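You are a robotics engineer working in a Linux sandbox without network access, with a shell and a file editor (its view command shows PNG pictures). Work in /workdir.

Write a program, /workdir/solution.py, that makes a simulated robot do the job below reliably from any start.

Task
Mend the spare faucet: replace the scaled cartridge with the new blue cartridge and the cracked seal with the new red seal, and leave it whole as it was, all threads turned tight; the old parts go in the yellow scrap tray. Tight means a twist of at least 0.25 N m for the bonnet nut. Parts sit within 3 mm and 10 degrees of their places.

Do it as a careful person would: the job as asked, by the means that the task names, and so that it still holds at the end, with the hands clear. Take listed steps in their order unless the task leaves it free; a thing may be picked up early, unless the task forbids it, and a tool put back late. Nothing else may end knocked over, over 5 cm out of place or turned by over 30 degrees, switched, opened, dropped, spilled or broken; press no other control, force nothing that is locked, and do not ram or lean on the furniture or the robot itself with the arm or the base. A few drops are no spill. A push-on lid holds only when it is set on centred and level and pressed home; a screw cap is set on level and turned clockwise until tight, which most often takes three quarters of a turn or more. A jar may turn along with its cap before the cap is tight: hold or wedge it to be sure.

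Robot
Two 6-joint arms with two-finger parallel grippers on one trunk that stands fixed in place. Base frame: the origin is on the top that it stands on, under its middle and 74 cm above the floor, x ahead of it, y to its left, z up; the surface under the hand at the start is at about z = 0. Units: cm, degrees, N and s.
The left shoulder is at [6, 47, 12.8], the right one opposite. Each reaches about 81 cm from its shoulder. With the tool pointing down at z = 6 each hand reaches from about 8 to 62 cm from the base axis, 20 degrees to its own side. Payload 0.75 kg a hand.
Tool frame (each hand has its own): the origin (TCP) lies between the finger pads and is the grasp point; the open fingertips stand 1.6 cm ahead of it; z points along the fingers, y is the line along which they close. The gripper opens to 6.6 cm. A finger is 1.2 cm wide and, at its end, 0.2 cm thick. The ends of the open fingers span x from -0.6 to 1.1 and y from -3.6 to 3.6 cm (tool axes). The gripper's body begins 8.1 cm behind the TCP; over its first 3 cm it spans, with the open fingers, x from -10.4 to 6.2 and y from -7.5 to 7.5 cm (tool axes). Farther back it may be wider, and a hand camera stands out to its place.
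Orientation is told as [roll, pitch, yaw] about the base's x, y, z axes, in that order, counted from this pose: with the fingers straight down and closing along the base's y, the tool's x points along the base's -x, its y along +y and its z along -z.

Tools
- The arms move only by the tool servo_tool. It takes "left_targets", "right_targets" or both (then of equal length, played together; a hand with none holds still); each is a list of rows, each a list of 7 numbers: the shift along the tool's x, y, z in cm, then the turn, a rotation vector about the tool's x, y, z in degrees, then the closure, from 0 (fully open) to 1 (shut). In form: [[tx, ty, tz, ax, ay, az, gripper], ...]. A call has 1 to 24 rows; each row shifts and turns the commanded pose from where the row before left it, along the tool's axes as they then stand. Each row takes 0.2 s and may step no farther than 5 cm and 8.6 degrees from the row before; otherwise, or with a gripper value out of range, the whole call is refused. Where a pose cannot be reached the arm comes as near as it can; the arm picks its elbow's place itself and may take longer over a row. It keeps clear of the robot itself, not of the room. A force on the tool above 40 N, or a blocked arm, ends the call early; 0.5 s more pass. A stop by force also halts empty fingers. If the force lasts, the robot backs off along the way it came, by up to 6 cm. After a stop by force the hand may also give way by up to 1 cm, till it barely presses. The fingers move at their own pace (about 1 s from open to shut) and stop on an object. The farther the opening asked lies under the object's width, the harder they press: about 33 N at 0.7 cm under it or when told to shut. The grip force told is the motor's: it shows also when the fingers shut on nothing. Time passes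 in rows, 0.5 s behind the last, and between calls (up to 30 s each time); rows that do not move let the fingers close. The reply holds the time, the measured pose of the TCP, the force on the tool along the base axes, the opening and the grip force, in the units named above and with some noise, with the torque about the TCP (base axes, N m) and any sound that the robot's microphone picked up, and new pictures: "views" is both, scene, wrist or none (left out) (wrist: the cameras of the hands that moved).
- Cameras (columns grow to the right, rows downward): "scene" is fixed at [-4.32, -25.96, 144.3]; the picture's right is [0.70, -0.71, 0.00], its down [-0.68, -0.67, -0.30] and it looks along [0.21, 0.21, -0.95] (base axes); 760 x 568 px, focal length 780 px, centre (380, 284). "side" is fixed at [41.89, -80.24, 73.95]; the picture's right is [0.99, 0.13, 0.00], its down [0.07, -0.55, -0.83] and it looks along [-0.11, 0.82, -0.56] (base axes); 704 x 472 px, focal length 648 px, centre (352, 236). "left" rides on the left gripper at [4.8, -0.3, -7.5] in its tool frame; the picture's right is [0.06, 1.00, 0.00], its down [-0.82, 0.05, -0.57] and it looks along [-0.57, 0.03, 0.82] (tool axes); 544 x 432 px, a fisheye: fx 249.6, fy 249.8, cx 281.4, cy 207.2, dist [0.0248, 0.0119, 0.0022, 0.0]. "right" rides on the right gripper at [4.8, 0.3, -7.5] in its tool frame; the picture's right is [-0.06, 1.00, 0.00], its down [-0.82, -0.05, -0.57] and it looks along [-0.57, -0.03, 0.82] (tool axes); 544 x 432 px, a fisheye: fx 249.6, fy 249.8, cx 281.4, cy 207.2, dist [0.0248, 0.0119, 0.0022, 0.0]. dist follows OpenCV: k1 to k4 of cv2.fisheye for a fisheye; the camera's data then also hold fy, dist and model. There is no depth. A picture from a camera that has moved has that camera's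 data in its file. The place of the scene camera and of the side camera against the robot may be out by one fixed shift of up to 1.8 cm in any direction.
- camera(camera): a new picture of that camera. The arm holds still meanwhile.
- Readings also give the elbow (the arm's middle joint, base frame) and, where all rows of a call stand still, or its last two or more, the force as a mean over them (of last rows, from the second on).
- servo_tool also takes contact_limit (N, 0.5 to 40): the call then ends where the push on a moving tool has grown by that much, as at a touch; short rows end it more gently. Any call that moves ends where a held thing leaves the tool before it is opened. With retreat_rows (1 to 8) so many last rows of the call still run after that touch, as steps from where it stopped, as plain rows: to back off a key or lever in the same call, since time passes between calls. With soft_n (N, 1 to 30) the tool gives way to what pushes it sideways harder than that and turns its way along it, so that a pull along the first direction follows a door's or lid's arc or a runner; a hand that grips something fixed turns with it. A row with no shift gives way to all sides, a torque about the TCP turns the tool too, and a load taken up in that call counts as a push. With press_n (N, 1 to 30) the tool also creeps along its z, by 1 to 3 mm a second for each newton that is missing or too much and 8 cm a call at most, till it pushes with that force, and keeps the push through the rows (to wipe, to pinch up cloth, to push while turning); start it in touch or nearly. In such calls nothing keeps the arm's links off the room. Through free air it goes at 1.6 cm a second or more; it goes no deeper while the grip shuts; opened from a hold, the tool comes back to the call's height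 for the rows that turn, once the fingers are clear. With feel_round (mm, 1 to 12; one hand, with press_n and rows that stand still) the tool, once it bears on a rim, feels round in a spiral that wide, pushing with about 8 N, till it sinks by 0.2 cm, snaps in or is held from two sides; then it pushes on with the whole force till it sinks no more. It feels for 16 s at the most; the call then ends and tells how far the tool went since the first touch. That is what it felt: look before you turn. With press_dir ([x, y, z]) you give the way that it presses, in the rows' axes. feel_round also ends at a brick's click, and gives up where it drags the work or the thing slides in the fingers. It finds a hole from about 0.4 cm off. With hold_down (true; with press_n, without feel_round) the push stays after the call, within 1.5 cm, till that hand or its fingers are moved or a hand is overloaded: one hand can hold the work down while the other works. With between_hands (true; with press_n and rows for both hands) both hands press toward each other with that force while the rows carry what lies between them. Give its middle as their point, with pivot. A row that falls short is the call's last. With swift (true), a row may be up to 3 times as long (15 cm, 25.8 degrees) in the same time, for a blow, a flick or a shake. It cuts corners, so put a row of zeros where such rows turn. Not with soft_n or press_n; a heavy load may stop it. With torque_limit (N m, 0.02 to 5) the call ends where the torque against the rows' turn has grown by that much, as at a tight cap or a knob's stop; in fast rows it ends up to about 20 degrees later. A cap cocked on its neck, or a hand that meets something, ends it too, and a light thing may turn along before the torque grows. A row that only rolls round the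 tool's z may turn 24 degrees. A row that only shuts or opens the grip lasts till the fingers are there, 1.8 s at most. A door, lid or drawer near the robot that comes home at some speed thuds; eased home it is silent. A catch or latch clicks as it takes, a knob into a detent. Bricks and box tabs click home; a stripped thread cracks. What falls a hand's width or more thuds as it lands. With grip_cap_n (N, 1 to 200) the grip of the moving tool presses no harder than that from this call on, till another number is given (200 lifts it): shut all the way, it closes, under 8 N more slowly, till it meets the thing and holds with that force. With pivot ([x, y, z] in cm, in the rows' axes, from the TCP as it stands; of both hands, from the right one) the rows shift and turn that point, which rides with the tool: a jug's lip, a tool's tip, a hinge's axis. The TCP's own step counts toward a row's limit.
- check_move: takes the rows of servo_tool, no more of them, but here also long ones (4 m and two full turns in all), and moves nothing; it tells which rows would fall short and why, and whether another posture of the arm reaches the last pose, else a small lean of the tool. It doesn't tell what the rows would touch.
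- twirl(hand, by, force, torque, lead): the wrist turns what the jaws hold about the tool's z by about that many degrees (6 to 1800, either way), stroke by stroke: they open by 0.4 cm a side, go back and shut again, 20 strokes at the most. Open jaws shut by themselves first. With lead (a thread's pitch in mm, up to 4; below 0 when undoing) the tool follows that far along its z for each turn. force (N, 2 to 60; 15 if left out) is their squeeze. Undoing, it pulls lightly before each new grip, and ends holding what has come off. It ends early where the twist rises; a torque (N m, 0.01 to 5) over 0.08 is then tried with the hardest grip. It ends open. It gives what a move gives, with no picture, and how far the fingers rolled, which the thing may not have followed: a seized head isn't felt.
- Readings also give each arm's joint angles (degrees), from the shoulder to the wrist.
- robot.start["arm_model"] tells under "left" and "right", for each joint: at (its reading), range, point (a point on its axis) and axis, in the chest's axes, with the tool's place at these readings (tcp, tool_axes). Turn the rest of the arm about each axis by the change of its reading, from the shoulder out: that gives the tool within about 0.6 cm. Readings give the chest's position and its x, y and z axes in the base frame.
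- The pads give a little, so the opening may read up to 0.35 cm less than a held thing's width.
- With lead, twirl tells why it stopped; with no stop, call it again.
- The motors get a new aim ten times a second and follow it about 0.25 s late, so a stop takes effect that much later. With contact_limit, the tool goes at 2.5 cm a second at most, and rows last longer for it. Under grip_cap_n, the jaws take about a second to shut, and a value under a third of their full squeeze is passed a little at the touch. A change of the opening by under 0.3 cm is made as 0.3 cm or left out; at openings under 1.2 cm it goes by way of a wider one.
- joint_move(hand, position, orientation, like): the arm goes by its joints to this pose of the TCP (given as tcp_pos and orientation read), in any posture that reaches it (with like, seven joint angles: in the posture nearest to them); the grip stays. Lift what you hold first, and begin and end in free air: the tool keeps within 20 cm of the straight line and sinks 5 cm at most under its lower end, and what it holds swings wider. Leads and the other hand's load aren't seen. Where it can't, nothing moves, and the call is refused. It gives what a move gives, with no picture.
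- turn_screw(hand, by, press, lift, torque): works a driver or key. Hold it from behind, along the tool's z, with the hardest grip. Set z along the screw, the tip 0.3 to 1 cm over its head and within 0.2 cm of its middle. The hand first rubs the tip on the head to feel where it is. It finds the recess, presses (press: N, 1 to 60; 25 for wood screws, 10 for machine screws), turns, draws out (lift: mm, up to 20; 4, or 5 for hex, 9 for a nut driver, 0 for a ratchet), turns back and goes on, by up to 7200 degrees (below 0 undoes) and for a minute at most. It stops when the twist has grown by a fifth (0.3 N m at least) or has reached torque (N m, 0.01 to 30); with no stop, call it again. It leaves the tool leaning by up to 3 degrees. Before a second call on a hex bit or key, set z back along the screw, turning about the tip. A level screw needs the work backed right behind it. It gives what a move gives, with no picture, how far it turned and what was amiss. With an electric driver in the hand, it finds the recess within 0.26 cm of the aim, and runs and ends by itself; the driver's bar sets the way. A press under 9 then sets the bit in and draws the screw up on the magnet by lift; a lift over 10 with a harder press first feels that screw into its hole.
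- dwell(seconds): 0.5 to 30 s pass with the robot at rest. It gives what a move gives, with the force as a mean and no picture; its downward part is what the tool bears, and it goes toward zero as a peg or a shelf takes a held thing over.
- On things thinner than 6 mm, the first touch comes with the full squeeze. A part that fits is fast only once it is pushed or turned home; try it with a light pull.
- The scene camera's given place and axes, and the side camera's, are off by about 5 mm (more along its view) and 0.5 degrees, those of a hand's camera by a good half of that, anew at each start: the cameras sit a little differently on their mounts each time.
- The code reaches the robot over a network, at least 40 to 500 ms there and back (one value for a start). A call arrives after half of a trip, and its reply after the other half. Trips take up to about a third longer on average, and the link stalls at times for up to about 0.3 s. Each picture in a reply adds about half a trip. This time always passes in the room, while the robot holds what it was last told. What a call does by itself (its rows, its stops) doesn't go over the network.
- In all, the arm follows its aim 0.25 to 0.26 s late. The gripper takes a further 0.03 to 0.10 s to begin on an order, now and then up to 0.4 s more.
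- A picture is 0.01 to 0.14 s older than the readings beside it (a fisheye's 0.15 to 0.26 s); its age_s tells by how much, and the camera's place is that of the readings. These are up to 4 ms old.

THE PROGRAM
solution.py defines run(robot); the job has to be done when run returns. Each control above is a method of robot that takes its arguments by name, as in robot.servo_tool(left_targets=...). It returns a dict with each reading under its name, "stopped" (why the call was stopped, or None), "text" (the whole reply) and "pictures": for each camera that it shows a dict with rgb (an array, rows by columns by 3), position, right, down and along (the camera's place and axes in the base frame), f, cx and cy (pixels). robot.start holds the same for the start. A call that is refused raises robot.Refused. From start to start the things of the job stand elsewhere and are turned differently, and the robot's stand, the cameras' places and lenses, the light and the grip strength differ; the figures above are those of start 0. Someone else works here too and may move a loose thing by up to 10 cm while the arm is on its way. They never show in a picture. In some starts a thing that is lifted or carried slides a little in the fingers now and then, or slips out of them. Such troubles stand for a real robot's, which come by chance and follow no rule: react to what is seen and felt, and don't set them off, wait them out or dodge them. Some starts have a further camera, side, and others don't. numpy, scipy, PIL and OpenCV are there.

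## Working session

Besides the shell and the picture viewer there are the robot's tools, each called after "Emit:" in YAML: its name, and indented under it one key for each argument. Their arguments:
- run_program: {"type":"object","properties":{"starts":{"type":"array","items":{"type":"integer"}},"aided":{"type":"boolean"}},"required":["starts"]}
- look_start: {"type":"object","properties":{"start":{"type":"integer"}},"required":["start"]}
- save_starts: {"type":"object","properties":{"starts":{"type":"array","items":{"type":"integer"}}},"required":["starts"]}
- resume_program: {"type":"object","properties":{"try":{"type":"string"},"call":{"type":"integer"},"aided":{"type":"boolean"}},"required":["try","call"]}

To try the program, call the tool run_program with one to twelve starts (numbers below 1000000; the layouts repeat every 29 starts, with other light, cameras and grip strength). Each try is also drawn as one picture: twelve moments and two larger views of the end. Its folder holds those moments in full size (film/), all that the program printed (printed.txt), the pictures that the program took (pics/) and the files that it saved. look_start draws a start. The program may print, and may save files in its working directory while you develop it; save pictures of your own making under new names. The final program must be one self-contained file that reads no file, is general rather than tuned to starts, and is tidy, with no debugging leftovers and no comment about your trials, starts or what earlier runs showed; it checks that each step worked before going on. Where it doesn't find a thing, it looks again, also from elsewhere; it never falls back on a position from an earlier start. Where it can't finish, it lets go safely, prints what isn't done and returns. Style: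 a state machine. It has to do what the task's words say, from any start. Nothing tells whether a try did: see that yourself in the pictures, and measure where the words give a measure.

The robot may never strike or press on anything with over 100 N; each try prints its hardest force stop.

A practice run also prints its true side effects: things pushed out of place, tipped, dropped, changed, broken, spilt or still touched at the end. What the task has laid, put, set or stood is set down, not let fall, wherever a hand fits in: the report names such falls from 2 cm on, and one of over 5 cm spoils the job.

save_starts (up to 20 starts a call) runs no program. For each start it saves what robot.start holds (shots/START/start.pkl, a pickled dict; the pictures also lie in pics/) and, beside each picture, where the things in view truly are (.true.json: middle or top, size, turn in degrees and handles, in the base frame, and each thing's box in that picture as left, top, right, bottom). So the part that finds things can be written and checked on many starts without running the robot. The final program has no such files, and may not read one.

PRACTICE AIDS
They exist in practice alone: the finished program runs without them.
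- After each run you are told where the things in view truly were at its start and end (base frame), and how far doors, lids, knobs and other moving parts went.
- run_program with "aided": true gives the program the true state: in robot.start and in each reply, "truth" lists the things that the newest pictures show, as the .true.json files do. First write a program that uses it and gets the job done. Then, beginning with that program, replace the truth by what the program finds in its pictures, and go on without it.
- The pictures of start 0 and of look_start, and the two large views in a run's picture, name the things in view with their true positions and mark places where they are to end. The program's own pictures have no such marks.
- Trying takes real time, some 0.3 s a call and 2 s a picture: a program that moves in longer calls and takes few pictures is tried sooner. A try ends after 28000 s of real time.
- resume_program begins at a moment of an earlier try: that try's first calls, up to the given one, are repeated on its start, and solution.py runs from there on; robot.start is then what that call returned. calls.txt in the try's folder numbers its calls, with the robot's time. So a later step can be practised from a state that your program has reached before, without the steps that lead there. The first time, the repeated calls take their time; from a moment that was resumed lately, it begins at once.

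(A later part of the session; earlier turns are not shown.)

```bash
cd /workdir; cat src/c_board.py src/d_arm.py
```

```text
# ---------------------------------------------------------------- the board and the faucet's slab as landmarks
# The work frame is the board's, with its origin on the table under the faucet's place.
# Boxes are (x from, x to, y from, y to, top).

BOARD = (-11.45, 15.43, -29.0, 29.0, 0.87)
SLAB = (-9.98, 7.0, -7.48, 7.48, 3.67)
COLUMN = (-2.8, 2.8, -2.8, 2.8, 14.0)
SPOUT = (-9.0, 0.0, -1.3, 1.3, 9.4)


def box_rim(box, spacing):
    """Points along a box's top edges, with their outward normals."""
    x0, x1, y0, y1, top = box
    corners = np.array([[x0, y0, top], [x1, y0, top], [x1, y1, top], [x0, y1, top]])
    points, normals = [], []
    for a, b in zip(corners, np.roll(corners, -1, 0)):
        length = np.linalg.norm(b - a)
        t = np.linspace(0.6, length - 0.6, int(length / spacing))[:, None] / length
        points.append(a + t * (b - a))
        normals.append(np.tile(np.cross(b - a, UP) / length, (len(t), 1)))
    return np.vstack(points), np.vstack(normals)


BOARD_RIM, SLAB_RIM = box_rim(BOARD, 0.6), box_rim(SLAB, 0.35)


def behind_box(box, points, eye, foot=0.0, margin=0.4):
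    ray = eye - points
    ray = np.where(np.abs(ray) < 1e-6, 1e-6, ray)
    a = (vec(box[0] - margin, box[2] - margin, foot) - points) / ray
    b = (vec(box[1] + margin, box[3] + margin, box[4] + margin / 2) - points) / ray
    enter, leave = np.minimum(a, b).max(-1), np.maximum(a, b).min(-1)
    return (enter < leave) & (leave > 0)


def landmark_edges(eye, faucet, cover=Solid()):
    """Edges seen from `eye`: points, normals that leave the wood, and 0 for the board's outline,
    1 for the slab against the wood, 2 for the slab's top against its own side."""
    points, normals = BOARD_RIM[0].copy(), BOARD_RIM[1]
    points[((eye - points) * normals).sum(1) > 0, 2] = -0.04
    seen = ~behind_box(SLAB, faucet.local(points), faucet.local(eye))
    top, out = faucet.place(SLAB_RIM[0]), SLAB_RIM[1] @ faucet.R.T
    facing = ((eye - top) * out).sum(1) / (eye[2] - SLAB[4])
    ground = top + (top - eye) * (SLAB[4] - BOARD[4]) / (eye[2] - SLAB[4])
    clear = ((facing < -0.02) & (ground[:, 0] > BOARD[0] + 0.4) & (ground[:, 0] < BOARD[1] - 0.4)) | (facing > 0.15)
    top[facing > 0, 2] += 0.11
    kind = np.r_[np.zeros(seen.sum()), np.where(facing[clear] > 0, 2, 1)]
    points, normals = np.vstack([points[seen], top[clear]]), np.vstack([normals[seen], -out[clear]])
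    sight = faucet.local(points), faucet.local(eye)
    free = ~behind_box(COLUMN, *sight, 0, 0.2) & ~behind_box(SPOUT, *sight, 6, 0.2) & ~cover.hides(points, eye)
    return points[free], normals[free], kind[free]


def contrast(view, shade, inner, outer):
    """How much stronger a shade is at the inner pixels than at the outer ones: the mean along the last axis, 1 at most."""
    maps = np.dstack([shade, view.lit * view.clear])
    inner, outer = sample(maps, inner), sample(maps, outer)
    return (np.clip((inner[..., 0] - outer[..., 0]) / 0.15, -1, 1) * inner[..., 1] * outer[..., 1]).mean(-1)


def place_outline(view, shade, points, normals, placings):
    """The pose, near one of the placings (x, y, yaw), at which an outline best bounds a shade, and how well."""
    def pixels(X):
        flat = (X[:, 0] + 1j * X[:, 1]) * np.exp(1j * np.radians(placings[:, 2:])) + placings[:, :1] + 1j * placings[:, 1:2]
        return view.project(np.dstack([flat.real, flat.imag, np.broadcast_to(X[:, 2], flat.shape)]))

    for margin in (1.5, 0.9, 0.5):
        score = contrast(view, shade, pixels(points - margin * normals), pixels(points + margin * normals))
        best = placings[score > score.max() - 0.01]
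        best = best[np.linalg.norm(best - best.mean(0), axis=1).argmin()]
        placings = best + margin * grid(*[np.linspace(-1.2, 1.2, 11)] * 3) * [1, 1, 60 / level_length(points).max()]
    return upright(best[0], best[1], 0, best[2]), score.max()


def find_board(view):
    """The work frame as a fixed camera sees it."""
    points, normals = np.vstack([BOARD_RIM[0], SLAB_RIM[0]])[::6], np.vstack([BOARD_RIM[1], -SLAB_RIM[1]])[::6]
    return place_outline(view, view.warmth, points, normals, grid(np.arange(15, 55, 1.5), np.arange(-30, 30, 1.5), np.arange(-20, 21, 5)))


def find_slab(view, faucet):
    """The faucet's pose, looked for widely about the given one."""
    placings = vec(*faucet.p[:2], faucet.yaw) + grid(np.arange(-12, 12.1, 1.2), np.arange(-12, 12.1, 1.2), np.arange(-32, 33, 8))
    return place_outline(view, view.warmth, SLAB_RIM[0][::4], -SLAB_RIM[1][::4], placings)


def find_tray(view):
    _, green, blue = cv2.split(view.soft)
    placings = grid(np.arange(-14, 18, 1.2), np.arange(-6, 42, 1.2), np.arange(-90, 90, 15))
    return place_outline(view, 0.6 * (green - blue) / (green + blue + 20), *box_rim((-4.8, 4.8, -6.3, 6.3, 2.8), 1.0), placings)


def turned_to_landmarks(view, faucet):
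    """The view's pose, turned by up to ten degrees about each axis so that the wood's outline fits."""
    points, normals, kind = landmark_edges(view.pose.p, faucet)
    points, normals = points[kind < 2][::3], normals[kind < 2][::3]
    normal, (uv, slope) = view.edge_frame(points, np.cross(normals, UP), normals)[1], view.slope(points)
    slope = np.cross(slope, (points - view.pose.p)[:, None])
    turns = np.radians(grid(*[np.arange(-10.5, 10.6, 1.5)] * 3))
    moved = uv + (turns @ slope.reshape(-1, 3).T).reshape(len(turns), -1, 2)
    return view.pose.changed(np.r_[0, 0, 0, turns[contrast(view, view.warmth, moved - 6 * normal, moved + 6 * normal).argmax()]])


def trace_landmarks(view, uv, normal, kind, reach):
    """How far along its normal each edge is seen from its pixel, and whether it is seen at all."""
    steps = np.arange(-reach - 5, reach + 5.1)
    warmth, lit = profiles(view.warmth, uv, normal, steps), profiles(view.lit, uv, normal, steps) > 0.99
    shade = -0.4 * np.log(profiles(view.soft, uv, normal, steps)[..., 2] + 15)
    level = np.where(kind[:, None] == 2, shade, warmth)
    lit |= (kind[:, None] == 2) & lit[:, -1:]
    drop = (level[:, 3:-7] + level[:, 2:-8] - level[:, 7:-3] - level[:, 8:-2]) / 2
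    drop *= lit[:, 1:-9] & lit[:, 5:-5] & lit[:, 9:-1]
    best = (np.minimum(drop, 0.25) + 0.2 * drop - 0.02 * np.abs(steps[5:-5]) / reach).argmax(1)
    offset = steps[5:-5][best]
    fine = np.arange(-5, 5.1, 0.5)
    colour = profiles(view.rgb, uv + offset[:, None] * normal, normal, fine)
    ground = colour[:, -3:, 0].sum(1) / (colour[:, -3:, 2].sum(1) + 1)
    level = np.where(kind[:, None] == 0, colour[..., 0] - ground[:, None] * colour[..., 2], -colour[..., 2])
    offset = offset + peak_centre((level[:, :-2] - level[:, 2:]) * np.exp(-fine[1:-1] ** 2 / 32), fine[1:-1])
    return offset, (drop[np.arange(len(drop)), best] > 0.06) & (sample(view.clear, uv) > 0.5)


def fit_landmarks(view, spread, faucet, cover=Solid()):
    """Fits the camera's pose, whose covariance is `spread`, and the faucet's to the landmarks. Returns both poses,
    what the picture tells about the first (inverse covariance) and how many points of each kind fit."""
    given, stood = view.pose, faucet
    prior = np.diag(np.r_[np.zeros(6), 1 / vec(0.2, 0.2, np.radians(1.0)) ** 2])
    own = np.zeros((9, 9))
    own[:6, :6] = np.linalg.inv(spread)
    view = view.posed(turned_to_landmarks(view, faucet) if np.diag(spread)[3:].max() > np.radians(2.2) ** 2 else given)
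    for reach in (12, 6, 3):
        points, normals, kind = landmark_edges(view.pose.p, faucet, cover)
        uv, normal, gain = view.edge_frame(points, np.cross(normals, UP), normals)
        offset, seen = trace_landmarks(view, uv, normal, kind, reach)
        points, normal, gain, kind = points[seen], normal[seen], gain[seen], kind[seen]
        found, on_slab, loose = uv[seen] + offset[seen, None] * normal, kind[:, None] > 0, faucet.local(points)
        J = np.c_[-gain, np.cross(gain, points - view.pose.p), on_slab * np.c_[gain[:, :2], np.cross(points - faucet.p, gain)[:, 2]]]
        for scale in reach / vec(2, 3, 4):
            miss = ((found - view.project(np.where(on_slab, faucet.place(loose), points))) * normal).sum(1)
            weight = np.where(kind == 0, 0.3, 0.15) / (1 + (miss / max(scale, 1.0)) ** 2) ** 2
            told, moved = J.T @ (J * weight[:, None]) + prior, faucet.change_from(stood)[[0, 1, 5]]
            step = np.linalg.solve(told + own, J.T @ (weight * miss) - (prior + own) @ np.r_[view.pose.change_from(given), moved])
            view.pose, faucet = view.pose.changed(step[:6]), faucet.changed(vec(*step[6:8], 0, 0, 0, step[8]))
    told = told[:6, :6] - told[:6, 6:] @ np.linalg.solve(told[6:, 6:], told[6:, :6])
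    return view.pose, faucet, told, np.bincount(kind[np.abs(miss) < 1.2].astype(int), minlength=3)


# ---------------------------------------------------------------- one arm

class Arm:
    """Moves one hand in the work frame. It keeps an estimate of how the true pose differs from
    the one read (an offset for each joint and one for the shoulder), renewed by the pictures."""
    FRICTION = np.radians([0.15, 0.7, 0.35, 0.22, 0.2, 0.3])
    PLAY = np.radians([0.2, 0.3, 0.3, 0.7, 0.7, 1.2])

    def __init__(self, robot, side, frame, bench):
        self.robot, self.side, self.frame, self.bench = robot, side, frame, bench
        self.kin = Kinematics(robot.start, side)
        self.sign = 1 if side == "left" else -1
        self.shoulder = frame.local(self.kin.points[1])
        self.error = np.zeros(9)
        self.doubt = np.diag(np.r_[np.radians([1.0, 0.7, 0.7, 2.5, 2.5, 2.5]), 2.0, 2.0, 0.5] ** 2)
        self.strain = np.zeros(6)
        self.closure, self.held, self.heard, self.resting = 0.0, None, "", False
        self.mounts = []
        self._read(robot.start)
        self.seen_at = self.q

    def _read(self, reply):
        self.reply = reply
        rough = np.radians(reply[self.side + "_joint angles"])[Kinematics.JOINTS]
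        self.q = self.kin.inverse(read_pose(reply, self.side), rough)[0]
        self.width = reply[self.side + "_width"]

    def pose(self):
        return self.frame.inverse() @ self.kin.forward(self.q + self.error[:6])[0].plus(self.error[6:])

    def jacobian(self):
        J = self.kin.forward(self.q + self.error[:6])[1]
        return np.vstack([self.frame.R.T @ J[:3], self.frame.R.T @ J[3:]])

    def solve(self, pose, near):
        q, miss = self.kin.inverse((self.frame @ pose).plus(-self.error[6:]), near + self.error[:6])
        return q - self.error[:6], miss

    def outward(self, p):
        """The heading from the shoulder to a point."""
        return bearing(p - self.shoulder)

    def twist(self, pose):
        """About how far the wrist is rolled in a pose."""
        return wrap(pose.yaw - self.outward(pose.back(20).p))

    def reaches(self, pose):
        q = self.kin.home.copy()
        q[0] = self.kin.axes[0, 2] * np.radians(self.outward(pose.back(20).p) + self.frame.yaw)
        q[5] = np.radians(self.twist(pose))
        q, miss = self.solve(pose, q)
        spare = np.minimum(q - self.kin.limits[:, 0], self.kin.limits[:, 1] - q)
        return miss < 0.05 and np.degrees(spare.min()) > 8 and np.degrees(q[2]) > 20

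    def may_pass(self, poses):
        """Asks the robot whether it lets the hand go through these poses."""
        last, q, rows = self.kin.forward(self.q)[0], self.q, []
        for pose in poses:
            q = self.solve(pose, q)[0]
            step = last.inverse() @ self.kin.forward(q)[0]
            rows.append([float(v) for v in (*step.p, *np.degrees(rot_vector(step.R)), self.closure)])
            last = last @ step
        text = self.robot.check_move(**{self.side + "_targets": rows})["text"]
        NCALL[0] += 1; dbg("  check", poses[-1].p, text[:200])  # DEV
        return "short by" not in text

    # ---- moving

    def send(self, rows, **options):
        """One call of the servo; tells whether it ran to its end."""
        rows = [[float(v) for v in row] for row in rows]
        self._read(self.robot.servo_tool(**{self.side + "_targets": rows}, **options))
        logged(self, rows, options)  # DEV
        self.heard += " ".join(line for line in self.reply["text"].splitlines() if line.startswith("heard"))
        self.resting, part = False, self.held
        if part and self.closure > 0.99 and self.width < 0.6 * part.width:
            part.pose, part.where, self.held = self.pose() @ part.pose, None, None
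            raise Trouble("the %s slipped from the hand" % part.name)
        return not self.reply["stopped"] and "out of reach" not in self.reply["text"]

    def still(self, count):
        return [[0] * 6 + [self.closure]] * count

    def path(self, poses, step):
        """Joint angles along straight lines through the poses, one set for each row."""
        last, q, joints = self.pose(), self.q, []
        for pose in poses:
            change = pose.change_from(last)
            count = int(np.ceil(max(np.linalg.norm(change[:3]) / step, np.degrees(np.linalg.norm(change[3:])) / 7.5, 1)))
            for t in np.arange(1, count + 1) / count:
                q, miss = self.solve(last.changed(t * change), q)
                joints.append(q)
            last = pose
        if miss > 1.0:
            raise Trouble("the %s hand does not reach %s" % (self.side, np.round(last.p, 1)))
        return joints

    def follow(self, joints, look=False, touching=False, **options):
        """Runs through joint angles, aiming past each by what the joint's friction holds back.
        With `touching`, what it falls short by is taken as strain that the next move undoes."""
        aim, rows, last = self.kin.forward(self.q + self.strain)[0], [], self.q
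        lead = np.clip(self.strain, -self.FRICTION, self.FRICTION)
        for q in joints:
            moving = np.abs(q - last) > np.radians(0.04)
            lead, last = np.where(moving, np.sign(q - last) * self.FRICTION, lead), np.where(moving, q, last)
            step = aim.inverse() @ self.kin.forward(last + lead)[0]
            turn, aim = rot_vector(step.R), aim @ step
            parts = int(max(np.linalg.norm(step.p) / 4.95, np.degrees(np.linalg.norm(turn)) / 8.55)) + 1
            rows += [[*step.p @ rot(turn * k / parts) / parts, *np.degrees(turn / parts), self.closure] for k in range(parts)]
        rows += self.still(2 * look)
        self.strain = np.zeros(6)
        for k in range(0, len(rows), 24):
            if not self.send(rows[k:k + 24], **options, **({"views": "wrist"} if look and k + 24 >= len(rows) else {})):
                return False
        strain = last + lead - self.q
        self.strain = strain if touching else np.clip(strain, -self.FRICTION, self.FRICTION)
        return True

    def move(self, *poses, step=4.0, look=False):
        """Goes through the poses; with `look` it returns a view from the last one."""
        if not self.follow(self.path(poses, step), look):
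            raise Trouble("the %s hand was held up on its way" % self.side)
        return self.look(self.reply["pictures"][self.side]) if look else None

    def route(self, goal):
        """Poses that lead up over all that stands in the way, across without overturning the wrist, and down."""
        now, things = self.pose(), self.bench.obstacles()
        way = np.linspace(now.p, goal.p, 12)
        top = max(things[level_length(things[:, None] - way).min(1) < 11, 2].max(initial=0), 6)
        hang = 2.0 if self.held is None else max(2.0, now.p[2] - (now @ self.held.pose).place(self.held.points)[:, 2].min())
        cruise = top + hang + 0.8
        first, last = now.at_height(max(now.p[2], cruise)), goal.at_height(max(goal.p[2], cruise))
        rolled = self.twist(now) + 360 * round((np.degrees(self.q[5]) - self.twist(now)) / 360)
        swing = wrap(self.outward(goal.back(20).p) - self.outward(now.back(20).p)) + self.twist(goal) - rolled
        leans, count = [rot_z(-pose.yaw) @ pose.R for pose in (now, goal)], int(abs(swing) / 60) + 1
        across = [Pose(first.p + t * (last.p - first.p), rot_z(now.yaw + t * swing) @ rot(t * rot_vector(leans[1] @ leans[0].T)) @ leans[0])
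                  for t in np.arange(1, count) / count]
        return [first] * int(first.p[2] > now.p[2] + 0.2) + across + [last] * int(last.p[2] > goal.p[2] + 0.2) + [goal]

    def travel(self, goal, look=False):
        return self.move(*self.route(goal), look=look)

    def rest(self):
        """Withdraws to the arm's own side."""
        if not self.resting:
            self.travel(self.frame.inverse() @ Pose(vec(24, 42 * self.sign, 26), attitude(0)))
            self.resting = True

    def settle(self, pose, tolerance=0.07, depth=0.15, tries=4):
        """Corrects the pose by small steps, sparing the shoulder, which sticks most."""
        scale = vec(tolerance, tolerance, depth, *np.radians([1.0, 1.0, 1.2]))
        for _ in range(tries):
            miss, J = pose.change_from(self.pose()) / scale, self.jacobian() / scale[:, None]
            dbg("  settle", miss[:3] * scale[:3], np.degrees(miss[3:] * scale[3:]))  # DEV
            if np.abs(miss).max() <= 1:
                break
            step = np.linalg.lstsq(J * [1, 0, 1, 1, 1, 1], miss, rcond=None)[0]
            if not self.follow([self.q + (step if np.abs(J @ step - miss).max() < 0.6 else np.linalg.solve(J, miss))]):
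                raise Trouble("the %s hand was held up" % self.side)

    def sink(self, pose):
        """Goes down to the pose in short stages, or till something holds the hand up; returns how far it stays above."""
        for _ in range(12):
            before = self.pose().p[2]
            stage = max(pose.p[2], before - 0.9)
            if before - stage < 0.08:
                break
            self.follow(self.path([pose.at_height(stage)], 0.35), touching=True, contact_limit=22)
            dbg("  sink", pose.at_height(stage).p - self.pose().p)  # DEV
            if before - self.pose().p[2] < 0.4 * (before - stage):
                break
        if np.any(np.abs(self.strain) > 1.3 * self.FRICTION):
            self.follow([self.q])
        return self.pose().p[2] - pose.p[2]

    def press(self, force, **options):
        self.send(self.still(7), press_n=force, press_dir=[float(v) for v in -UP @ self.pose().R], **options)
        self.strain = np.zeros(6)

    def grip(self, width, **options):
        self.closure = float(np.clip(1 - width / FULL_OPEN, 0, 1))
        self.send(self.still(1), **options)
        return self.width

    def roll(self, angle, pace=23.9, look=False, **options):
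        """Rolls the wrist to an angle, counted anticlockwise from above; tells whether it got there."""
        turn = np.degrees(self.q[5]) - angle
        count = int(abs(turn) / pace) + 1
        rows = [[0, 0, 0, 0, 0, turn / count, self.closure]] * count + self.still(2 * look)
        shown = {"views": "wrist"} if look else {}
        return all(self.send(rows[k:k + 24], **options, **shown) for k in range(0, len(rows), 24))

    # ---- seeing

    def look(self, picture=None):
        """A view posed in the work frame, whose landmarks have renewed the arm's error and the faucet's place."""
        if picture is None:
            picture = logged_picture(self, self.robot.camera(camera=self.side))["pictures"][self.side]
        view = View(picture)
        given = read_pose(self.reply, self.side).inverse() @ view.pose
        if self.held is None and len(self.mounts) < 7 and self.width > 3:
            position, quality = fit_mount(view.posed(given), self.width)
            self.mounts += [position] * int(quality > 0.3 or not self.mounts)
            self.mount = Pose(np.median(self.mounts, 0), given.R)
            dbg("  mount", self.side, position, round(quality, 2), self.width)  # DEV
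        view.mask_hand(self.mount, self.width)
        travel = np.abs(self.q - self.seen_at)
        drift = np.r_[0.6 * np.minimum(travel, self.PLAY) + np.radians(0.03), [0.01 + 0.05 * travel[:3].max()] * 3]
        self.doubt, self.seen_at = self.doubt + np.diag(drift ** 2), self.q
        view.pose = self.pose() @ self.mount
        view.marks = self._use_landmarks(view) if view.pose.p[2] > 14 else np.zeros(3)
        view.pose = self.pose() @ self.mount
        logged_look(self, view, picture)  # DEV
        return view

    def _use_landmarks(self, view):
        J, hand = self.jacobian(), self.pose()
        A = np.block([[J[:3] + np.cross(J[3:].T, view.pose.p - hand.p).T, self.frame.R.T], [J[3:], np.zeros((3, 3))]])
        spread = A @ self.doubt @ A.T
        cover = self.bench.loose_bulk() + (self.held.bulk(hand) if self.held else Solid())
        camera, faucet, told, marks = fit_landmarks(view, spread, self.bench.faucet, cover)
        change = camera.change_from(view.pose)
        surprise = change @ np.linalg.solve(spread + np.diag(np.r_[[0.1] * 3, np.radians([0.3] * 3)] ** 2), change)
        dbg("  marks", self.side, marks, "change", change[:3], np.degrees(change[3:]), "surprise %.1f" % surprise)  # DEV
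        if marks.sum() < 30:
            return np.zeros(3)
        if surprise > 25:
            self.doubt = self.doubt + np.diag(np.r_[self.PLAY, 0.1, 0.1, 0.1] ** 2)
            return np.zeros(3)
        self.error = self.error + self.doubt @ A.T @ np.linalg.solve(spread, change)
        self.doubt = np.linalg.inv(np.linalg.inv(self.doubt) + A.T @ told @ A)
        if marks[1:].sum() > 20:
            self.bench.faucet = faucet
        return marks
```

```bash
cd /workdir; cat src/e_bench.py dev_head.py
```

```text
# ---------------------------------------------------------------- what is known about the things

PEGS = vec([-4, 24, 1.7], [-4, -24, 1.7])
TRAY_FLOOR = 0.4
PAD = vec(0.3, 0, 0.8)
TIP = FINGER[1] * [1, 0, 1]


def blueness(red, green, blue):
    return (blue - np.maximum(red, 0.5 * (red + green))) / (blue + 30)


def redness(red, green, blue):
    return (red - green - np.abs(green - blue)) / (red + 30)


class Part:
    """A thing of the job. `where` is "faucet", "hand", "loose" or None while it is not found, and `pose` counts
    from the faucet, the tool or the work frame accordingly. The pads take it `hold` above its foot, where it is
    `width` wide. On the faucet its foot comes to `seat`, and it must be centred from the height `entry` down."""

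    def __init__(self, name, solid, width=0.0, hold=0.0, seat=0.0, entry=0.0, symmetry=0, tint=None):
        self.name, self.solid, self.width, self.hold, self.seat, self.entry = name, solid, width, hold, seat, entry
        self.symmetry, self.tint = symmetry, tint
        self.points = solid.edges[np.unique(np.round(solid.edges[:, :3] / 0.8), axis=0, return_index=True)[1], :3]
        self.height = solid.edges[:, 2].max()
        self.where, self.pose = (None, None) if tint or not seat else ("faucet", upright(z=seat))

    def bulk(self, carrier=upright()):
        return Solid(bulk=self.solid.bulk).moved(carrier @ self.pose)

    def grasp(self, heading, lean, hold=None):
        """A tool pose in the part's own frame."""
        R = attitude(heading, lean)
        return Pose(UP * (hold or self.hold) - R @ PAD, R)


class Bench:
    """Keeps the places of the faucet and the parts, and finds them in views."""

    def __init__(self):
        self.faucet, self.nudge = upright(), np.zeros(3)
        self.lever = Part("lever", LEVER, 2.9, 1.35, 14.6, 15.95, symmetry=360)
        self.dome = Part("dome", DOME, 5.2, 2.5, 9.9, 13.0)
        self.nut = Part("bonnet nut", NUT, 4.4, 1.45, 10.3, 11.3)
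        self.old_seal = Part("cracked seal", SEAL, 2.9, 1.1, 12.27)
        self.old_cartridge = Part("scaled cartridge", CARTRIDGE, 0.9, 6.6, 8.45, symmetry=90)
        self.cartridge = Part("new cartridge", CARTRIDGE, 0.9, 6.6, 8.45, 11.3, symmetry=90, tint=blueness)
        self.seal = Part("new seal", SEAL, 2.9, 0.8, 12.27, 13.4, tint=redness)
        self.tray = Part("tray", TRAY)
        self.parts = [self.lever, self.dome, self.nut, self.old_seal, self.old_cartridge, self.cartridge, self.seal, self.tray]

    def at(self, where, but=None):
        return [part for part in self.parts if part.where == where and part is not but]

    def axis(self):
        """The faucet's pose as the last close view showed it."""
        return self.faucet.plus(self.nudge)

    def pose_of(self, part):
        return self.axis() @ part.pose if part.where == "faucet" else part.pose

    def column(self, but=None):
        return sum((part.solid.moved(part.pose) for part in self.at("faucet", but)), BODY)

    def loose_bulk(self, but=None):
        return sum((part.bulk() for part in self.at("loose", but)), Solid())

    def faucet_bulk(self, but=None):
        body = Solid(bulk=BODY.bulk + [lambda X: (np.abs(X - [-1.5, 0, 2.2]) < [8.4, 7.4, 1.4]).all(-1)])
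        return sum((part.bulk(self.axis()) for part in self.at("faucet", but)), body.moved(self.axis()))

    def obstacles(self, but=None):
        """Points on everything that stands up from the board."""
        points = [self.faucet.place(np.vstack([BODY.edges[::29, :3], SLAB_RIM[0][::2]])), PEGS]
        return np.vstack(points + [self.pose_of(part).place(part.points) for part in self.at("faucet", but) + self.at("loose", but)])

    def ground(self, p, part=None):
        """The height of what a thing would stand on here."""
        def inside(box, X):
            return box[0] < X[0] < box[1] and box[2] < X[1] < box[3]

        if part is self.tray:
            return BOARD[4] * inside(BOARD, p)
        if inside(SLAB, self.faucet.local(p)):
            return SLAB[4]
        if self.tray.where and inside((-5, 5, -6.5, 6.5), self.tray.pose.local(p)):
            return self.tray.pose.p[2] + TRAY_FLOOR
        if part is self.seal and level_length(PEGS - p).min() < 1.2:
            return PEGS[0, 2]
        return BOARD[4] * inside(BOARD, p)

    # ---- sighting things that are about where they were

    def sight_faucet(self, view, cover=Solid()):
        """Tells whether the faucet shows where the landmarks put it; else it is looked for all round."""
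        pose, share = fit_solid(view, self.column(), self.faucet, doubt_of([0.15, 0.15, 0.12], [0.1, 0.1, 0.4]), cover)
        shift, slab_seen = pose.p - self.faucet.p, view.marks[1:].sum() > 20
        dbg("  faucet %.2f" % share, self.faucet.p[:2], "%.1f" % self.faucet.yaw, "shift", shift, truth_faucet())  # DEV
        if share > 0.33:
            self.nudge = shift * (0.5 if slab_seen else 1.0)
        elif not slab_seen or share < 0.06:
            faucet, quality = find_slab(view, self.faucet)
            dbg("  SLAB search", faucet.p, faucet.yaw, quality)  # DEV
            if quality > 0.25:
                self.faucet, self.nudge = faucet, np.zeros(3)
            return False
        return True

    def sight_loose(self, view, part, slack=0.5):
        cover = self.loose_bulk(part) + self.faucet_bulk()
        turn = vec(0.3, 0.3, 4.0 if part.pose.tilt < 45 else 3.0)
        pose, share = fit_solid(view, part.solid, part.pose, doubt_of([slack, slack, 0.25], turn), cover)
        dbg("  loose", part.name, "%.2f" % share, pose.p, "%.0f" % pose.yaw, "was", pose.p - part.pose.p, truth_part(part))  # DEV
        if share > 0.33:
            part.pose = pose
        return share > 0.33

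    def sight_held(self, view, arm):
        part, tool = arm.held, arm.pose()
        doubt = doubt_of([0.2, 0.06, 0.2], [0.8, 4.0, 0.8], part.pose.p - PAD)
        cover = Solid(bulk=self.faucet_bulk().bulk).moved(tool.inverse())
        for widen in (1.0, 3.0):
            pose, share = fit_solid(view.posed(arm.mount), part.solid, part.pose, widen * doubt, cover)
            dbg("  held", part.name, "%.2f" % share, (tool @ pose).p, "tilt %.1f" % (tool @ pose).tilt, "slid", pose.p - part.pose.p, truth_part(part))  # DEV
            if share > 0.3:
                part.pose = pose
                break
        return share > 0.3

    def gauge(self, view, part, low, high, cover=Solid()):
        """The height of a part's foot on the faucet's axis, and how well it shows there."""
        axis, cover = self.axis(), cover + self.faucet_bulk(part)
        doubt = doubt_of([0.06, 0.06, 0.2], [1.0, 1.0, 1.5])
        fits = [fit_solid(view, part.solid, axis @ upright(z=z), doubt, cover) for z in np.arange(low, high + 0.3, 0.6)]
        pose, share = max(fits, key=lambda fit: fit[1])
        dbg("  gauge", part.name, "%.2f" % share, axis.local(pose.p), "tilt %.1f" % pose.tilt, truth_part(part))  # DEV
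        return axis.local(pose.p)[2], share

    # ---- searching

    def stances(self, part, p, fallen):
        """The ways a part may stand, or lie, with its middle over p."""
        p = vec(p[0], p[1], self.ground(p, part))
        if fallen:
            radius = level_length(part.solid.edges[0])
            turns = [rot_z(yaw) @ rot_y(90) for yaw in range(0, 360, 15)]
            return [Pose(p + radius * UP - R[:, 2] * min(part.height / 2, 2.0), R) for R in turns]
        yaws = range(0, part.symmetry, 15) if part.symmetry else [0]
        rests = Pose(vec(0, 0, 0.28), rot_y(-11)) if part is self.lever else upright()
        return [upright(*p, yaw) @ rests for yaw in yaws]

    def tinted_spots(self, views, part):
        """Where small patches of the part's colour show in the views, the clearest first."""
        xs, ys, window = np.arange(-32, 22, 0.4), np.arange(-72, 14, 0.4), np.ones((13, 13), np.uint8)
        cells, total = grid(xs, ys, [2.3]).reshape(len(xs), len(ys), 3), 0
        for view in views:
            tint = np.maximum(part.tint(*cv2.split(view.soft)) - 0.03, 0) * view.clear
            strength = sample(tint, view.project(cells))
            total = total + cv2.GaussianBlur(strength, (0, 0), 3.0) - 3 * cv2.GaussianBlur(strength, (0, 0), 12.0)
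        peaks = (total == cv2.dilate(total, window)) & (total > 0.008) & (cells[..., 0] < BOARD[1] + 1) & (cells[..., 1] > -48)
        dbg("  spots", part.name, np.sort(total[peaks])[::-1][:4])  # DEV
        return list(cells[peaks][np.argsort(-total[peaks])[:4]])

    def search(self, view, part, centre, radius, fallen=False):
        """Tries the part all round a place; returns the best pose and the share of its edges seen there."""
        cover, doubt = self.loose_bulk(part) + self.faucet_bulk(), doubt_of([0.9, 0.9, 0.2], [0.3, 0.3, 6.0])
        around = grid(*[np.arange(-12, 12.1, 2.0)] * 2, [0])
        poses = [pose for shift in around[level_length(around) <= radius] for pose in self.stances(part, centre + shift, fallen)]
        scans = sorted((scan_solid(view, part.solid, pose, doubt, cover, 400) for pose in poses), key=lambda scan: -scan[1])
        fits = [fit_solid(view, part.solid, pose, doubt_of([0.3, 0.3, 0.25], [0.3, 0.3, 5.0]), cover) for pose, _ in scans[:6]]
        pose, share = max(fits, key=lambda fit: fit[1])
        dbg("  SEARCH", part.name, radius, fallen, "%.2f" % share, pose.p, "%.0f" % pose.yaw, truth_part(part))  # DEV
        return pose, share
import pickle, time, traceback, sys, os, builtins  # DEV
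LOG, DBG, NCALL, TRUE, FRAME = [], [], [0], {}, [np.zeros(3)]  # DEV
np.set_printoptions(precision=2, suppress=True, linewidth=220)  # DEV
START = int(os.getcwd().split("start")[-1].split("_")[0]) if "runs" in os.getcwd() else 0  # DEV
def dbg(*a):  # DEV
    if not DBG: DBG.append(open("dbg.txt", "w") if "runs" in os.getcwd() else sys.stdout)  # DEV
    builtins.print(*a, file=DBG[0], flush=True)  # DEV
def learn(r):  # DEV
    things = [t for t in r.get("truth") or [] if "centre" in t]  # DEV
    if not TRUE and things: FRAME[0] = np.array([*[t for t in things if t["name"] == "faucet dome"][0]["centre"][:2], 0.0])  # DEV
    for t in TRUE.values(): t["new"] = False  # DEV
    for t in things: TRUE[t["name"]] = dict(t, c=np.array(t["centre"]) - FRAME[0], new=True)  # DEV
def truth_faucet():  # DEV
    b = TRUE.get("spare faucet body")  # DEV
    return "T %s %d" % ((b["c"] + rot_z(b["yaw"] + 90) @ [1.5, 0, 0])[:2], b["yaw"] + 90) if b else ""  # DEV
def truth_part(part):  # DEV
    key = {"new cartridge": "blue cart", "new seal": "red seal"}.get(part.name, part.name)  # DEV
    for n, t in TRUE.items():  # DEV
        if key in n:  # DEV
            p = t["c"] - rot_z(t["yaw"] + 90) @ [0.15 * ("cart" in n) - 3.15 * ("lever" in n), 0, 0]; p[2] = t["foot_top_z"][0]  # DEV
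            return "T%s %s %d/%d" % ("" if t["new"] else "(old)", p, wrap(t["yaw"] + 90), t["tilt"])  # DEV
    return ""  # DEV
def logged(arm, rows, options):  # DEV
    r = arm.reply; NCALL[0] += 1  # DEV
    if r.get("pictures"): learn(r)  # DEV
    LOG.append(("call", arm.side, rows, options, {k: v for k, v in r.items() if k != "pictures"}, tuple(arm.pose())))  # DEV
    text = [l[:170] for l in r["text"].split("\n") if ("out of reach" in l or not l.startswith(("left_", "right_", "chest", "t:", "stops so far", "left joints", "right joints")))]  # DEV
    if text: dbg("   TEXT #%d" % NCALL[0], text)  # DEV
def logged_picture(arm, r):  # DEV
    NCALL[0] += 1; learn(r); return r  # DEV
def logged_look(arm, view, picture):  # DEV
    b = arm.bench  # DEV
    LOG.append(("look", arm.side, picture, dict(n=NCALL[0], t=arm.reply["t"], w=arm.width, camera=tuple(view.pose), mount=tuple(arm.mount), faucet=tuple(b.faucet), marks=view.marks, truth=copy.deepcopy(TRUE), parts={p.name: (p.where, p.pose and tuple(p.pose)) for p in b.parts})))  # DEV
def note(tag, arm):  # DEV
    pose = arm.pose(); r = arm.reply; s = arm.side  # DEV
    dbg("==", tag, "t", r["t"], "#%d" % NCALL[0], s[0], pose.p, "h%d l%d" % (pose.yaw, 180 - pose.tilt), "w", arm.width, "F", r[s + "_wrist_force"], r[s + "_ft_torque"][2])  # DEV
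    LOG.append(("note", tag))  # DEV
def dump(robot):  # DEV
    pickle.dump((robot.start, LOG), open("log.pkl", "wb"))  # DEV
```

```bash
cd /workdir; cat exp3.py; ls runs; ls runs/* | head -40
```

```text
TRUE = {}
V = lambda *v: np.array(v, float)

def run(robot):
    try:
        explore(robot)
    except Exception:
        dbg(traceback.format_exc()); print(traceback.format_exc()[-100:])
    dump(robot)

def explore(robot):
    F = np.array([*[t for t in robot.start["truth"] if t["name"] == "faucet dome"][0]["centre"][:2], 0.0])
    def hook(r):
        for t in r.get("truth") or []:
            if "centre" in t: TRUE[t["name"]] = dict(t, c=np.array(t["centre"]) - F, t=r["t"])
        b = TRUE["spare faucet body"]; yaw = wrap(b["yaw"] + 90)
        BODY[:] = *(b["c"] + rot_z(yaw) @ V(1.5, 0, 0))[:2], yaw
    HOOK[0] = hook
    def G(k): return [t for n, t in TRUE.items() if k in n][0]
    def T(*names):
        for n, t in TRUE.items():
            if any(k in n for k in names): dbg("     T", n, t["c"], t["yaw"], t["tilt"], t["foot_top_z"], "@", t["t"])
    def AX(z): return V(BODY[0], BODY[1], z)
    def AT(k, z): return V(*G(k)["c"][:2], z)
    arms = {s: Arm(robot, s, F, np.eye(3)) for s in ("left", "right")}
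    a, b = arms["left"], arms["right"]
    a.look(robot.start["pictures"]["left"]); b.look(robot.start["pictures"]["right"])
    def up(a, z, R=None): a.move((V(*a.pose()[0][:2], z), a.pose()[1] if R is None else R))
    def reach(a, p, R, tag, *names):
        a.move((p, R), look=True, step=3); a.settle(p, R, tries=3); note(tag, a); T(*names)
    def park(a, p, R, tag, over, width):
        a.move((V(*a.pose()[0][:2], over), a.pose()[1]), (V(p[0], p[1], over), R), (p + 2 * UP, R), look=True)
        a.move((p - 0.1 * UP, R), step=0.5, contact_limit=20); note(tag + " down", a)
        if a.pose()[0][2] > p[2] + 1: raise Trouble("not down")
        a.grip(width); a.preload[:] = 0
        a.move((p - 5 * R[:, 2], R), look=True); note(tag + " parked", a); T(tag)
    def fetch(a, k, z, R, width, over):
        a.closure = 1 - width / 6.6
        a.move((V(*a.pose()[0][:2], over), a.pose()[1]), (AT(k, over), R), (AT(k, z) - 5 * R[:, 2], R), look=True)
        reach(a, AT(k, z), R, "at " + k, k); a.grip(0); note(k + " gripped", a)
        a.move((AT(k, z + 3), R), step=1); a.move((AT(k, over), R), look=True); note(k + " lifted", a); T(k)
    def bring(a, k, foot, R, off=V(0, 0, 0)):
        for n in range(3):
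            miss = AX(foot) + off - AT(k, G(k)["foot_top_z"][0])
            if n and np.abs(miss[:2]).max() < 0.07: break
            p = a.pose()[0] + miss
            if n == 0: a.move((V(p[0], p[1], a.pose()[0][2]), R), (p + 0.7 * UP, R), look=True)
            else: a.settle(p, R, 0.05, 0.2, tries=3); a.look()
            note(k + " aligned", a); T(k)
    def press(a, k, n, rows=5, **o):
        d = [float(v) for v in -UP @ a.pose()[1]]
        a.call("servo_tool", **{a.side + "_targets": [[0] * 6 + [a.closure]] * rows}, press_n=n, press_dir=d, views="wrist", **o); a.preload[:] = 0
        a.look(a.reply["pictures"][a.side]); note("%s pressed %d" % (k, n), a); T(k, "body")
    def lower(a, k, foot, R):
        p = a.pose()[0] + UP * (foot - G(k)["foot_top_z"][0])
        a.move((p, R), step=0.4, contact_limit=14); a.look(); note(k + " lowered", a); T(k, "body")
        if G(k)["foot_top_z"][0] > foot + 0.7: press(a, k, 12, feel_round=4)
    def roll(to, before=None, after=None, **options):
        d = np.degrees(a.q[5]) - to; n = int(np.ceil(abs(d) / 23.9)); rows = []
        if before is not None: a.closure = before; rows.append([0] * 6 + [a.closure])
        rows += [[0, 0, 0, 0, 0, float(d / n), a.closure]] * n
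        if after is not None: rows.append([0] * 6 + [a.closure]); a.closure = after
        a.call("servo_tool", left_targets=rows + [[0] * 6 + [a.closure]], **options)
        if "views" in options: a.look(a.reply["pictures"]["left"])
    R0 = attitude(0, 20)
    reach(a, AX(16.1) - 4 * R0[:, 2], R0, "over lever"); a.closure = 0.3
    reach(a, AX(16.1), R0, "at lever")
    a.grip(0)
    a.move((AX(19.1), R0), step=0.7, look=True); note("lever pulled", a); T("lever", "body")
    park(a, V(-0.5, 12.7, 2.8), R0, "lever", 19, 3.8); a.closure = 0
    head = bearing(-a.shoulder); Rl = attitude(head, 15); Rv = attitude(head); Rp = attitude(-30, 15)
    up(a, 19.5, Rl); reach(a, AX(18.5), Rl, "over dome")
    reach(a, AX(13.4), Rl, "at dome"); a.grip(0); note("dome gripped", a)
    a.move((AX(20.0), Rl), step=0.7, look=True); note("dome lifted", a); T("dome", "body")
    park(a, V(-2, 33, 3.6), Rp, "dome", 20, 6.6)
    up(a, 19.5, Rl); reach(a, AX(18.5), Rl, "over nut", "nut", "body")
    a.move((AX(15), attitude(head, 5))); reach(a, AX(12.6), Rv, "at nut")
    OPEN = 1 - 5.6 / 6.6; last = 0
    for k in range(11):
        roll(-165, views="wrist"); note("rolled back", a); T("nut")
        foot, top = G("nut")["foot_top_z"]
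        if k > 5 and foot <= last: break
        last = foot
        if k % 3 == 0: a.settle(AX(top - 0.4), attitude(bearing(-a.pose()[1][:, 0])), 0.1, 0.3, tries=2)
        roll(165, 1.0, OPEN); note("nut turned", a)
    roll(0); z = G("nut")["foot_top_z"][1] - 0.3
    reach(a, AX(z), Rl, "regrip nut"); a.grip(0); note("nut gripped", a)
    a.move((AX(z + 0.8), Rl), step=0.2, look=True); note("nut tugged", a); T("nut", "body")
    if G("nut")["foot_top_z"][0] < foot + 0.25: raise Trouble("nut holds")
    a.move((AX(19.5), Rl), step=0.7, look=True); note("nut lifted", a); T("nut", "body", "cracked", "scaled")
    park(a, V(-7.5, 18.5, 3.3), attitude(-60, 15), "nut", 19.5, 5.6)
    up(a, 19, Rl); a.closure = 1 - 3.8 / 6.6; reach(a, AX(18), Rl, "over seal", "cracked", "scaled")
    reach(a, AX(13.75 + 0.12 * (START % 3)), Rl, "at seal"); a.look(); a.grip(0, grip_cap_n=10); note("seal gripped", a); a.look(); T("cracked")
    a.move((AX(19), Rl), step=0.7, look=True); note("seal lifted", a); T("cracked", "scaled", "body")
    if G("cracked")["c"][2] > 15: park(a, V(8, 17.5, 3.0 if G("scaled")["c"][2] < 13 else 6.8), Rp, "cracked", 19, 3.8)
    a.grip(3.5, grip_cap_n=200)
    Rc = attitude(-90, 25)
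    if G("scaled")["c"][2] > 10:
        up(a, 19, Rc); reach(a, AX(18.5), Rc, "over cartridge")
        reach(a, AX(15.5), Rc, "at cartridge"); a.grip(0); note("cartridge gripped", a); a.look()
        a.move((AX(16.7), Rc), step=0.3, look=True); note("cartridge tugged", a); T("scaled", "body")
        a.move((AX(20), Rc), step=0.7, look=True); note("cartridge lifted", a); T("scaled", "body")
        park(a, V(8, 23, 1.3 + 7.05), attitude(-60, 25), "scaled", 20, 3.0)
    up(a, 19)
    for p, R in ((AX(16), Rc), (AX(14), R0)):
        a.move((p, R), look=True); note("view", a)
    a.move((V(-6, 26, 24), Rl))
    # new cartridge
    Rc = attitude(90, 30)
    b.move((V(-2, -16, 22), attitude(70, 20)), look=True)
    fetch(b, "blue cart", G("blue cart")["foot_top_z"][0] + 7.05, attitude(G("blue cart")["yaw"] + 180, 30), 4, 20.5)
    b.move((V(0, -9, 20.5), Rc), look=True); T("blue cart")
    bring(b, "blue cart", 11.7, Rc, V(0.1, 0, 0) * (START % 3))
    lower(b, "blue cart", 8.45, Rc); press(b, "blue cart", 8); press(b, "blue cart", 20)
    b.grip(4); b.move((b.pose()[0] - 4 * Rc[:, 2], Rc), look=True); T("blue cart", "body")
    Rs = attitude(70, 28)
    b.move((V(-4, -20, 19), Rs)); b.grip(4.4, grip_cap_n=10)
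    fetch(b, "red seal", 1.9 + 1.25, Rs, 4.4, 18.5)
    bring(b, "red seal", 16.3, Rs)
    lower(b, "red seal", 12.3, Rs); press(b, "red seal", 8)
    b.grip(3.6); b.move((b.pose()[0] + 5.5 * UP, Rs), look=True, step=1); T("red seal")
    b.grip(2.3, grip_cap_n=200); reach(b, AX(14.8), Rs, "over red seal"); press(b, "red seal", 20)
    b.move((AX(19), Rs), step=1, look=True); T("red seal", "blue cart")
    b.move((V(-6, -26, 24), Rs))
    # nut
    fetch(a, "nut", 3.3, attitude(-60, 15), 5.6, 19.5)
    bring(a, "nut", 16.3, Rl); lower(a, "nut", 11.3, Rl); press(a, "nut", 5)
    a.grip(5.6); z = G("nut")["foot_top_z"][1] - 0.5
    reach(a, AX(z), Rv, "at nut", "nut")
    tight = 0
    for k in range(12):
        roll(165, views="wrist"); note("rolled back", a); T("nut", "body")
        foot, top = G("nut")["foot_top_z"]
        if k % 3 == 0: a.settle(AX(top - 0.6), attitude(bearing(-a.pose()[1][:, 0])), 0.1, 0.3, tries=2)
        a.grip(0)
        roll(-165, torque_limit=0.3, **(dict(press_n=4) if k < 2 and START % 2 else {})); note("nut turned", a)
        if a.reply["stopped"] and foot < 10.7:
            a.look(); T("nut", "body")
            for j in range(6):
                if a.q[5] < -2.8: break
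                a.call("servo_tool", left_targets=[[0, 0, 0, 0, 0, 3.0, 1.0]] * 2 + [[0] * 6 + [1.0]] * 2); a.look(); note("more", a); T("nut", "body")
                if abs(a.reply["left_ft_torque"][2]) > 0.55: break
            tight = 1
        a.grip(5.6)
        if tight: break
    roll(0); a.move((AX(15), attitude(head, 5)), (AX(19), Rl), look=True); T("nut", "body", "red seal", "blue cart")
    fetch(a, "dome", 3.5, Rp, 6.6, 20.2)
    bring(a, "dome", 16.3, Rl); lower(a, "dome", 9.9, Rl); press(a, "dome", 8); press(a, "dome", 16); press(a, "dome", 26)
    a.grip(6.6); a.move((AX(19), Rl), look=True, step=1); T("dome")
    Rk = rot_z(G("lever")["yaw"] + 90)
    hub = AT("lever", 0) + Rk @ V(3.15, 0, 2.5); Rg = Rk @ attitude(0, 31); a.closure = 1 - 4.0 / 6.6
    a.move((hub + 16 * UP, Rg), (hub - 5 * Rg[:, 2], Rg), look=True); reach(a, hub, Rg, "at lever", "lever"); a.grip(0); note("lever gripped", a)
    a.move((hub + 16 * UP, Rg), (V(0, 6, 19), R0), look=True); T("lever")
    if G("lever")["tilt"] < 6:
        bring(a, "lever", 16.3, R0, V(-3.2, 0, 0)); lower(a, "lever", 14.6, R0); press(a, "lever", 8); press(a, "lever", 16); press(a, "lever", 26)
        a.grip(6.6); a.move((AX(21), R0), look=True, step=1)
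    T("body", "cart", "seal", "nut", "dome", "lever")
003_start1
004_start1
005_start15
005_start17
005_start3
006_start1
006_start15
006_start20
006_start22
006_start3
006_start5
007_start20
007_start25
007_start3
007_start5
007_start6
007_start7
runs/003_start1:
calls.txt
film
film.png
pics
printed.txt
solution.py

runs/004_start1:
calls.txt
film
film.png
log.pkl
pics
printed.txt
solution.py

runs/005_start15:
calls.txt
film
film.png
log.pkl
pics
printed.txt
solution.py

runs/005_start17:
calls.txt
film
film.png
log.pkl
pics
printed.txt
solution.py

runs/005_start3:
calls.txt
film
film.png
log.pkl
```

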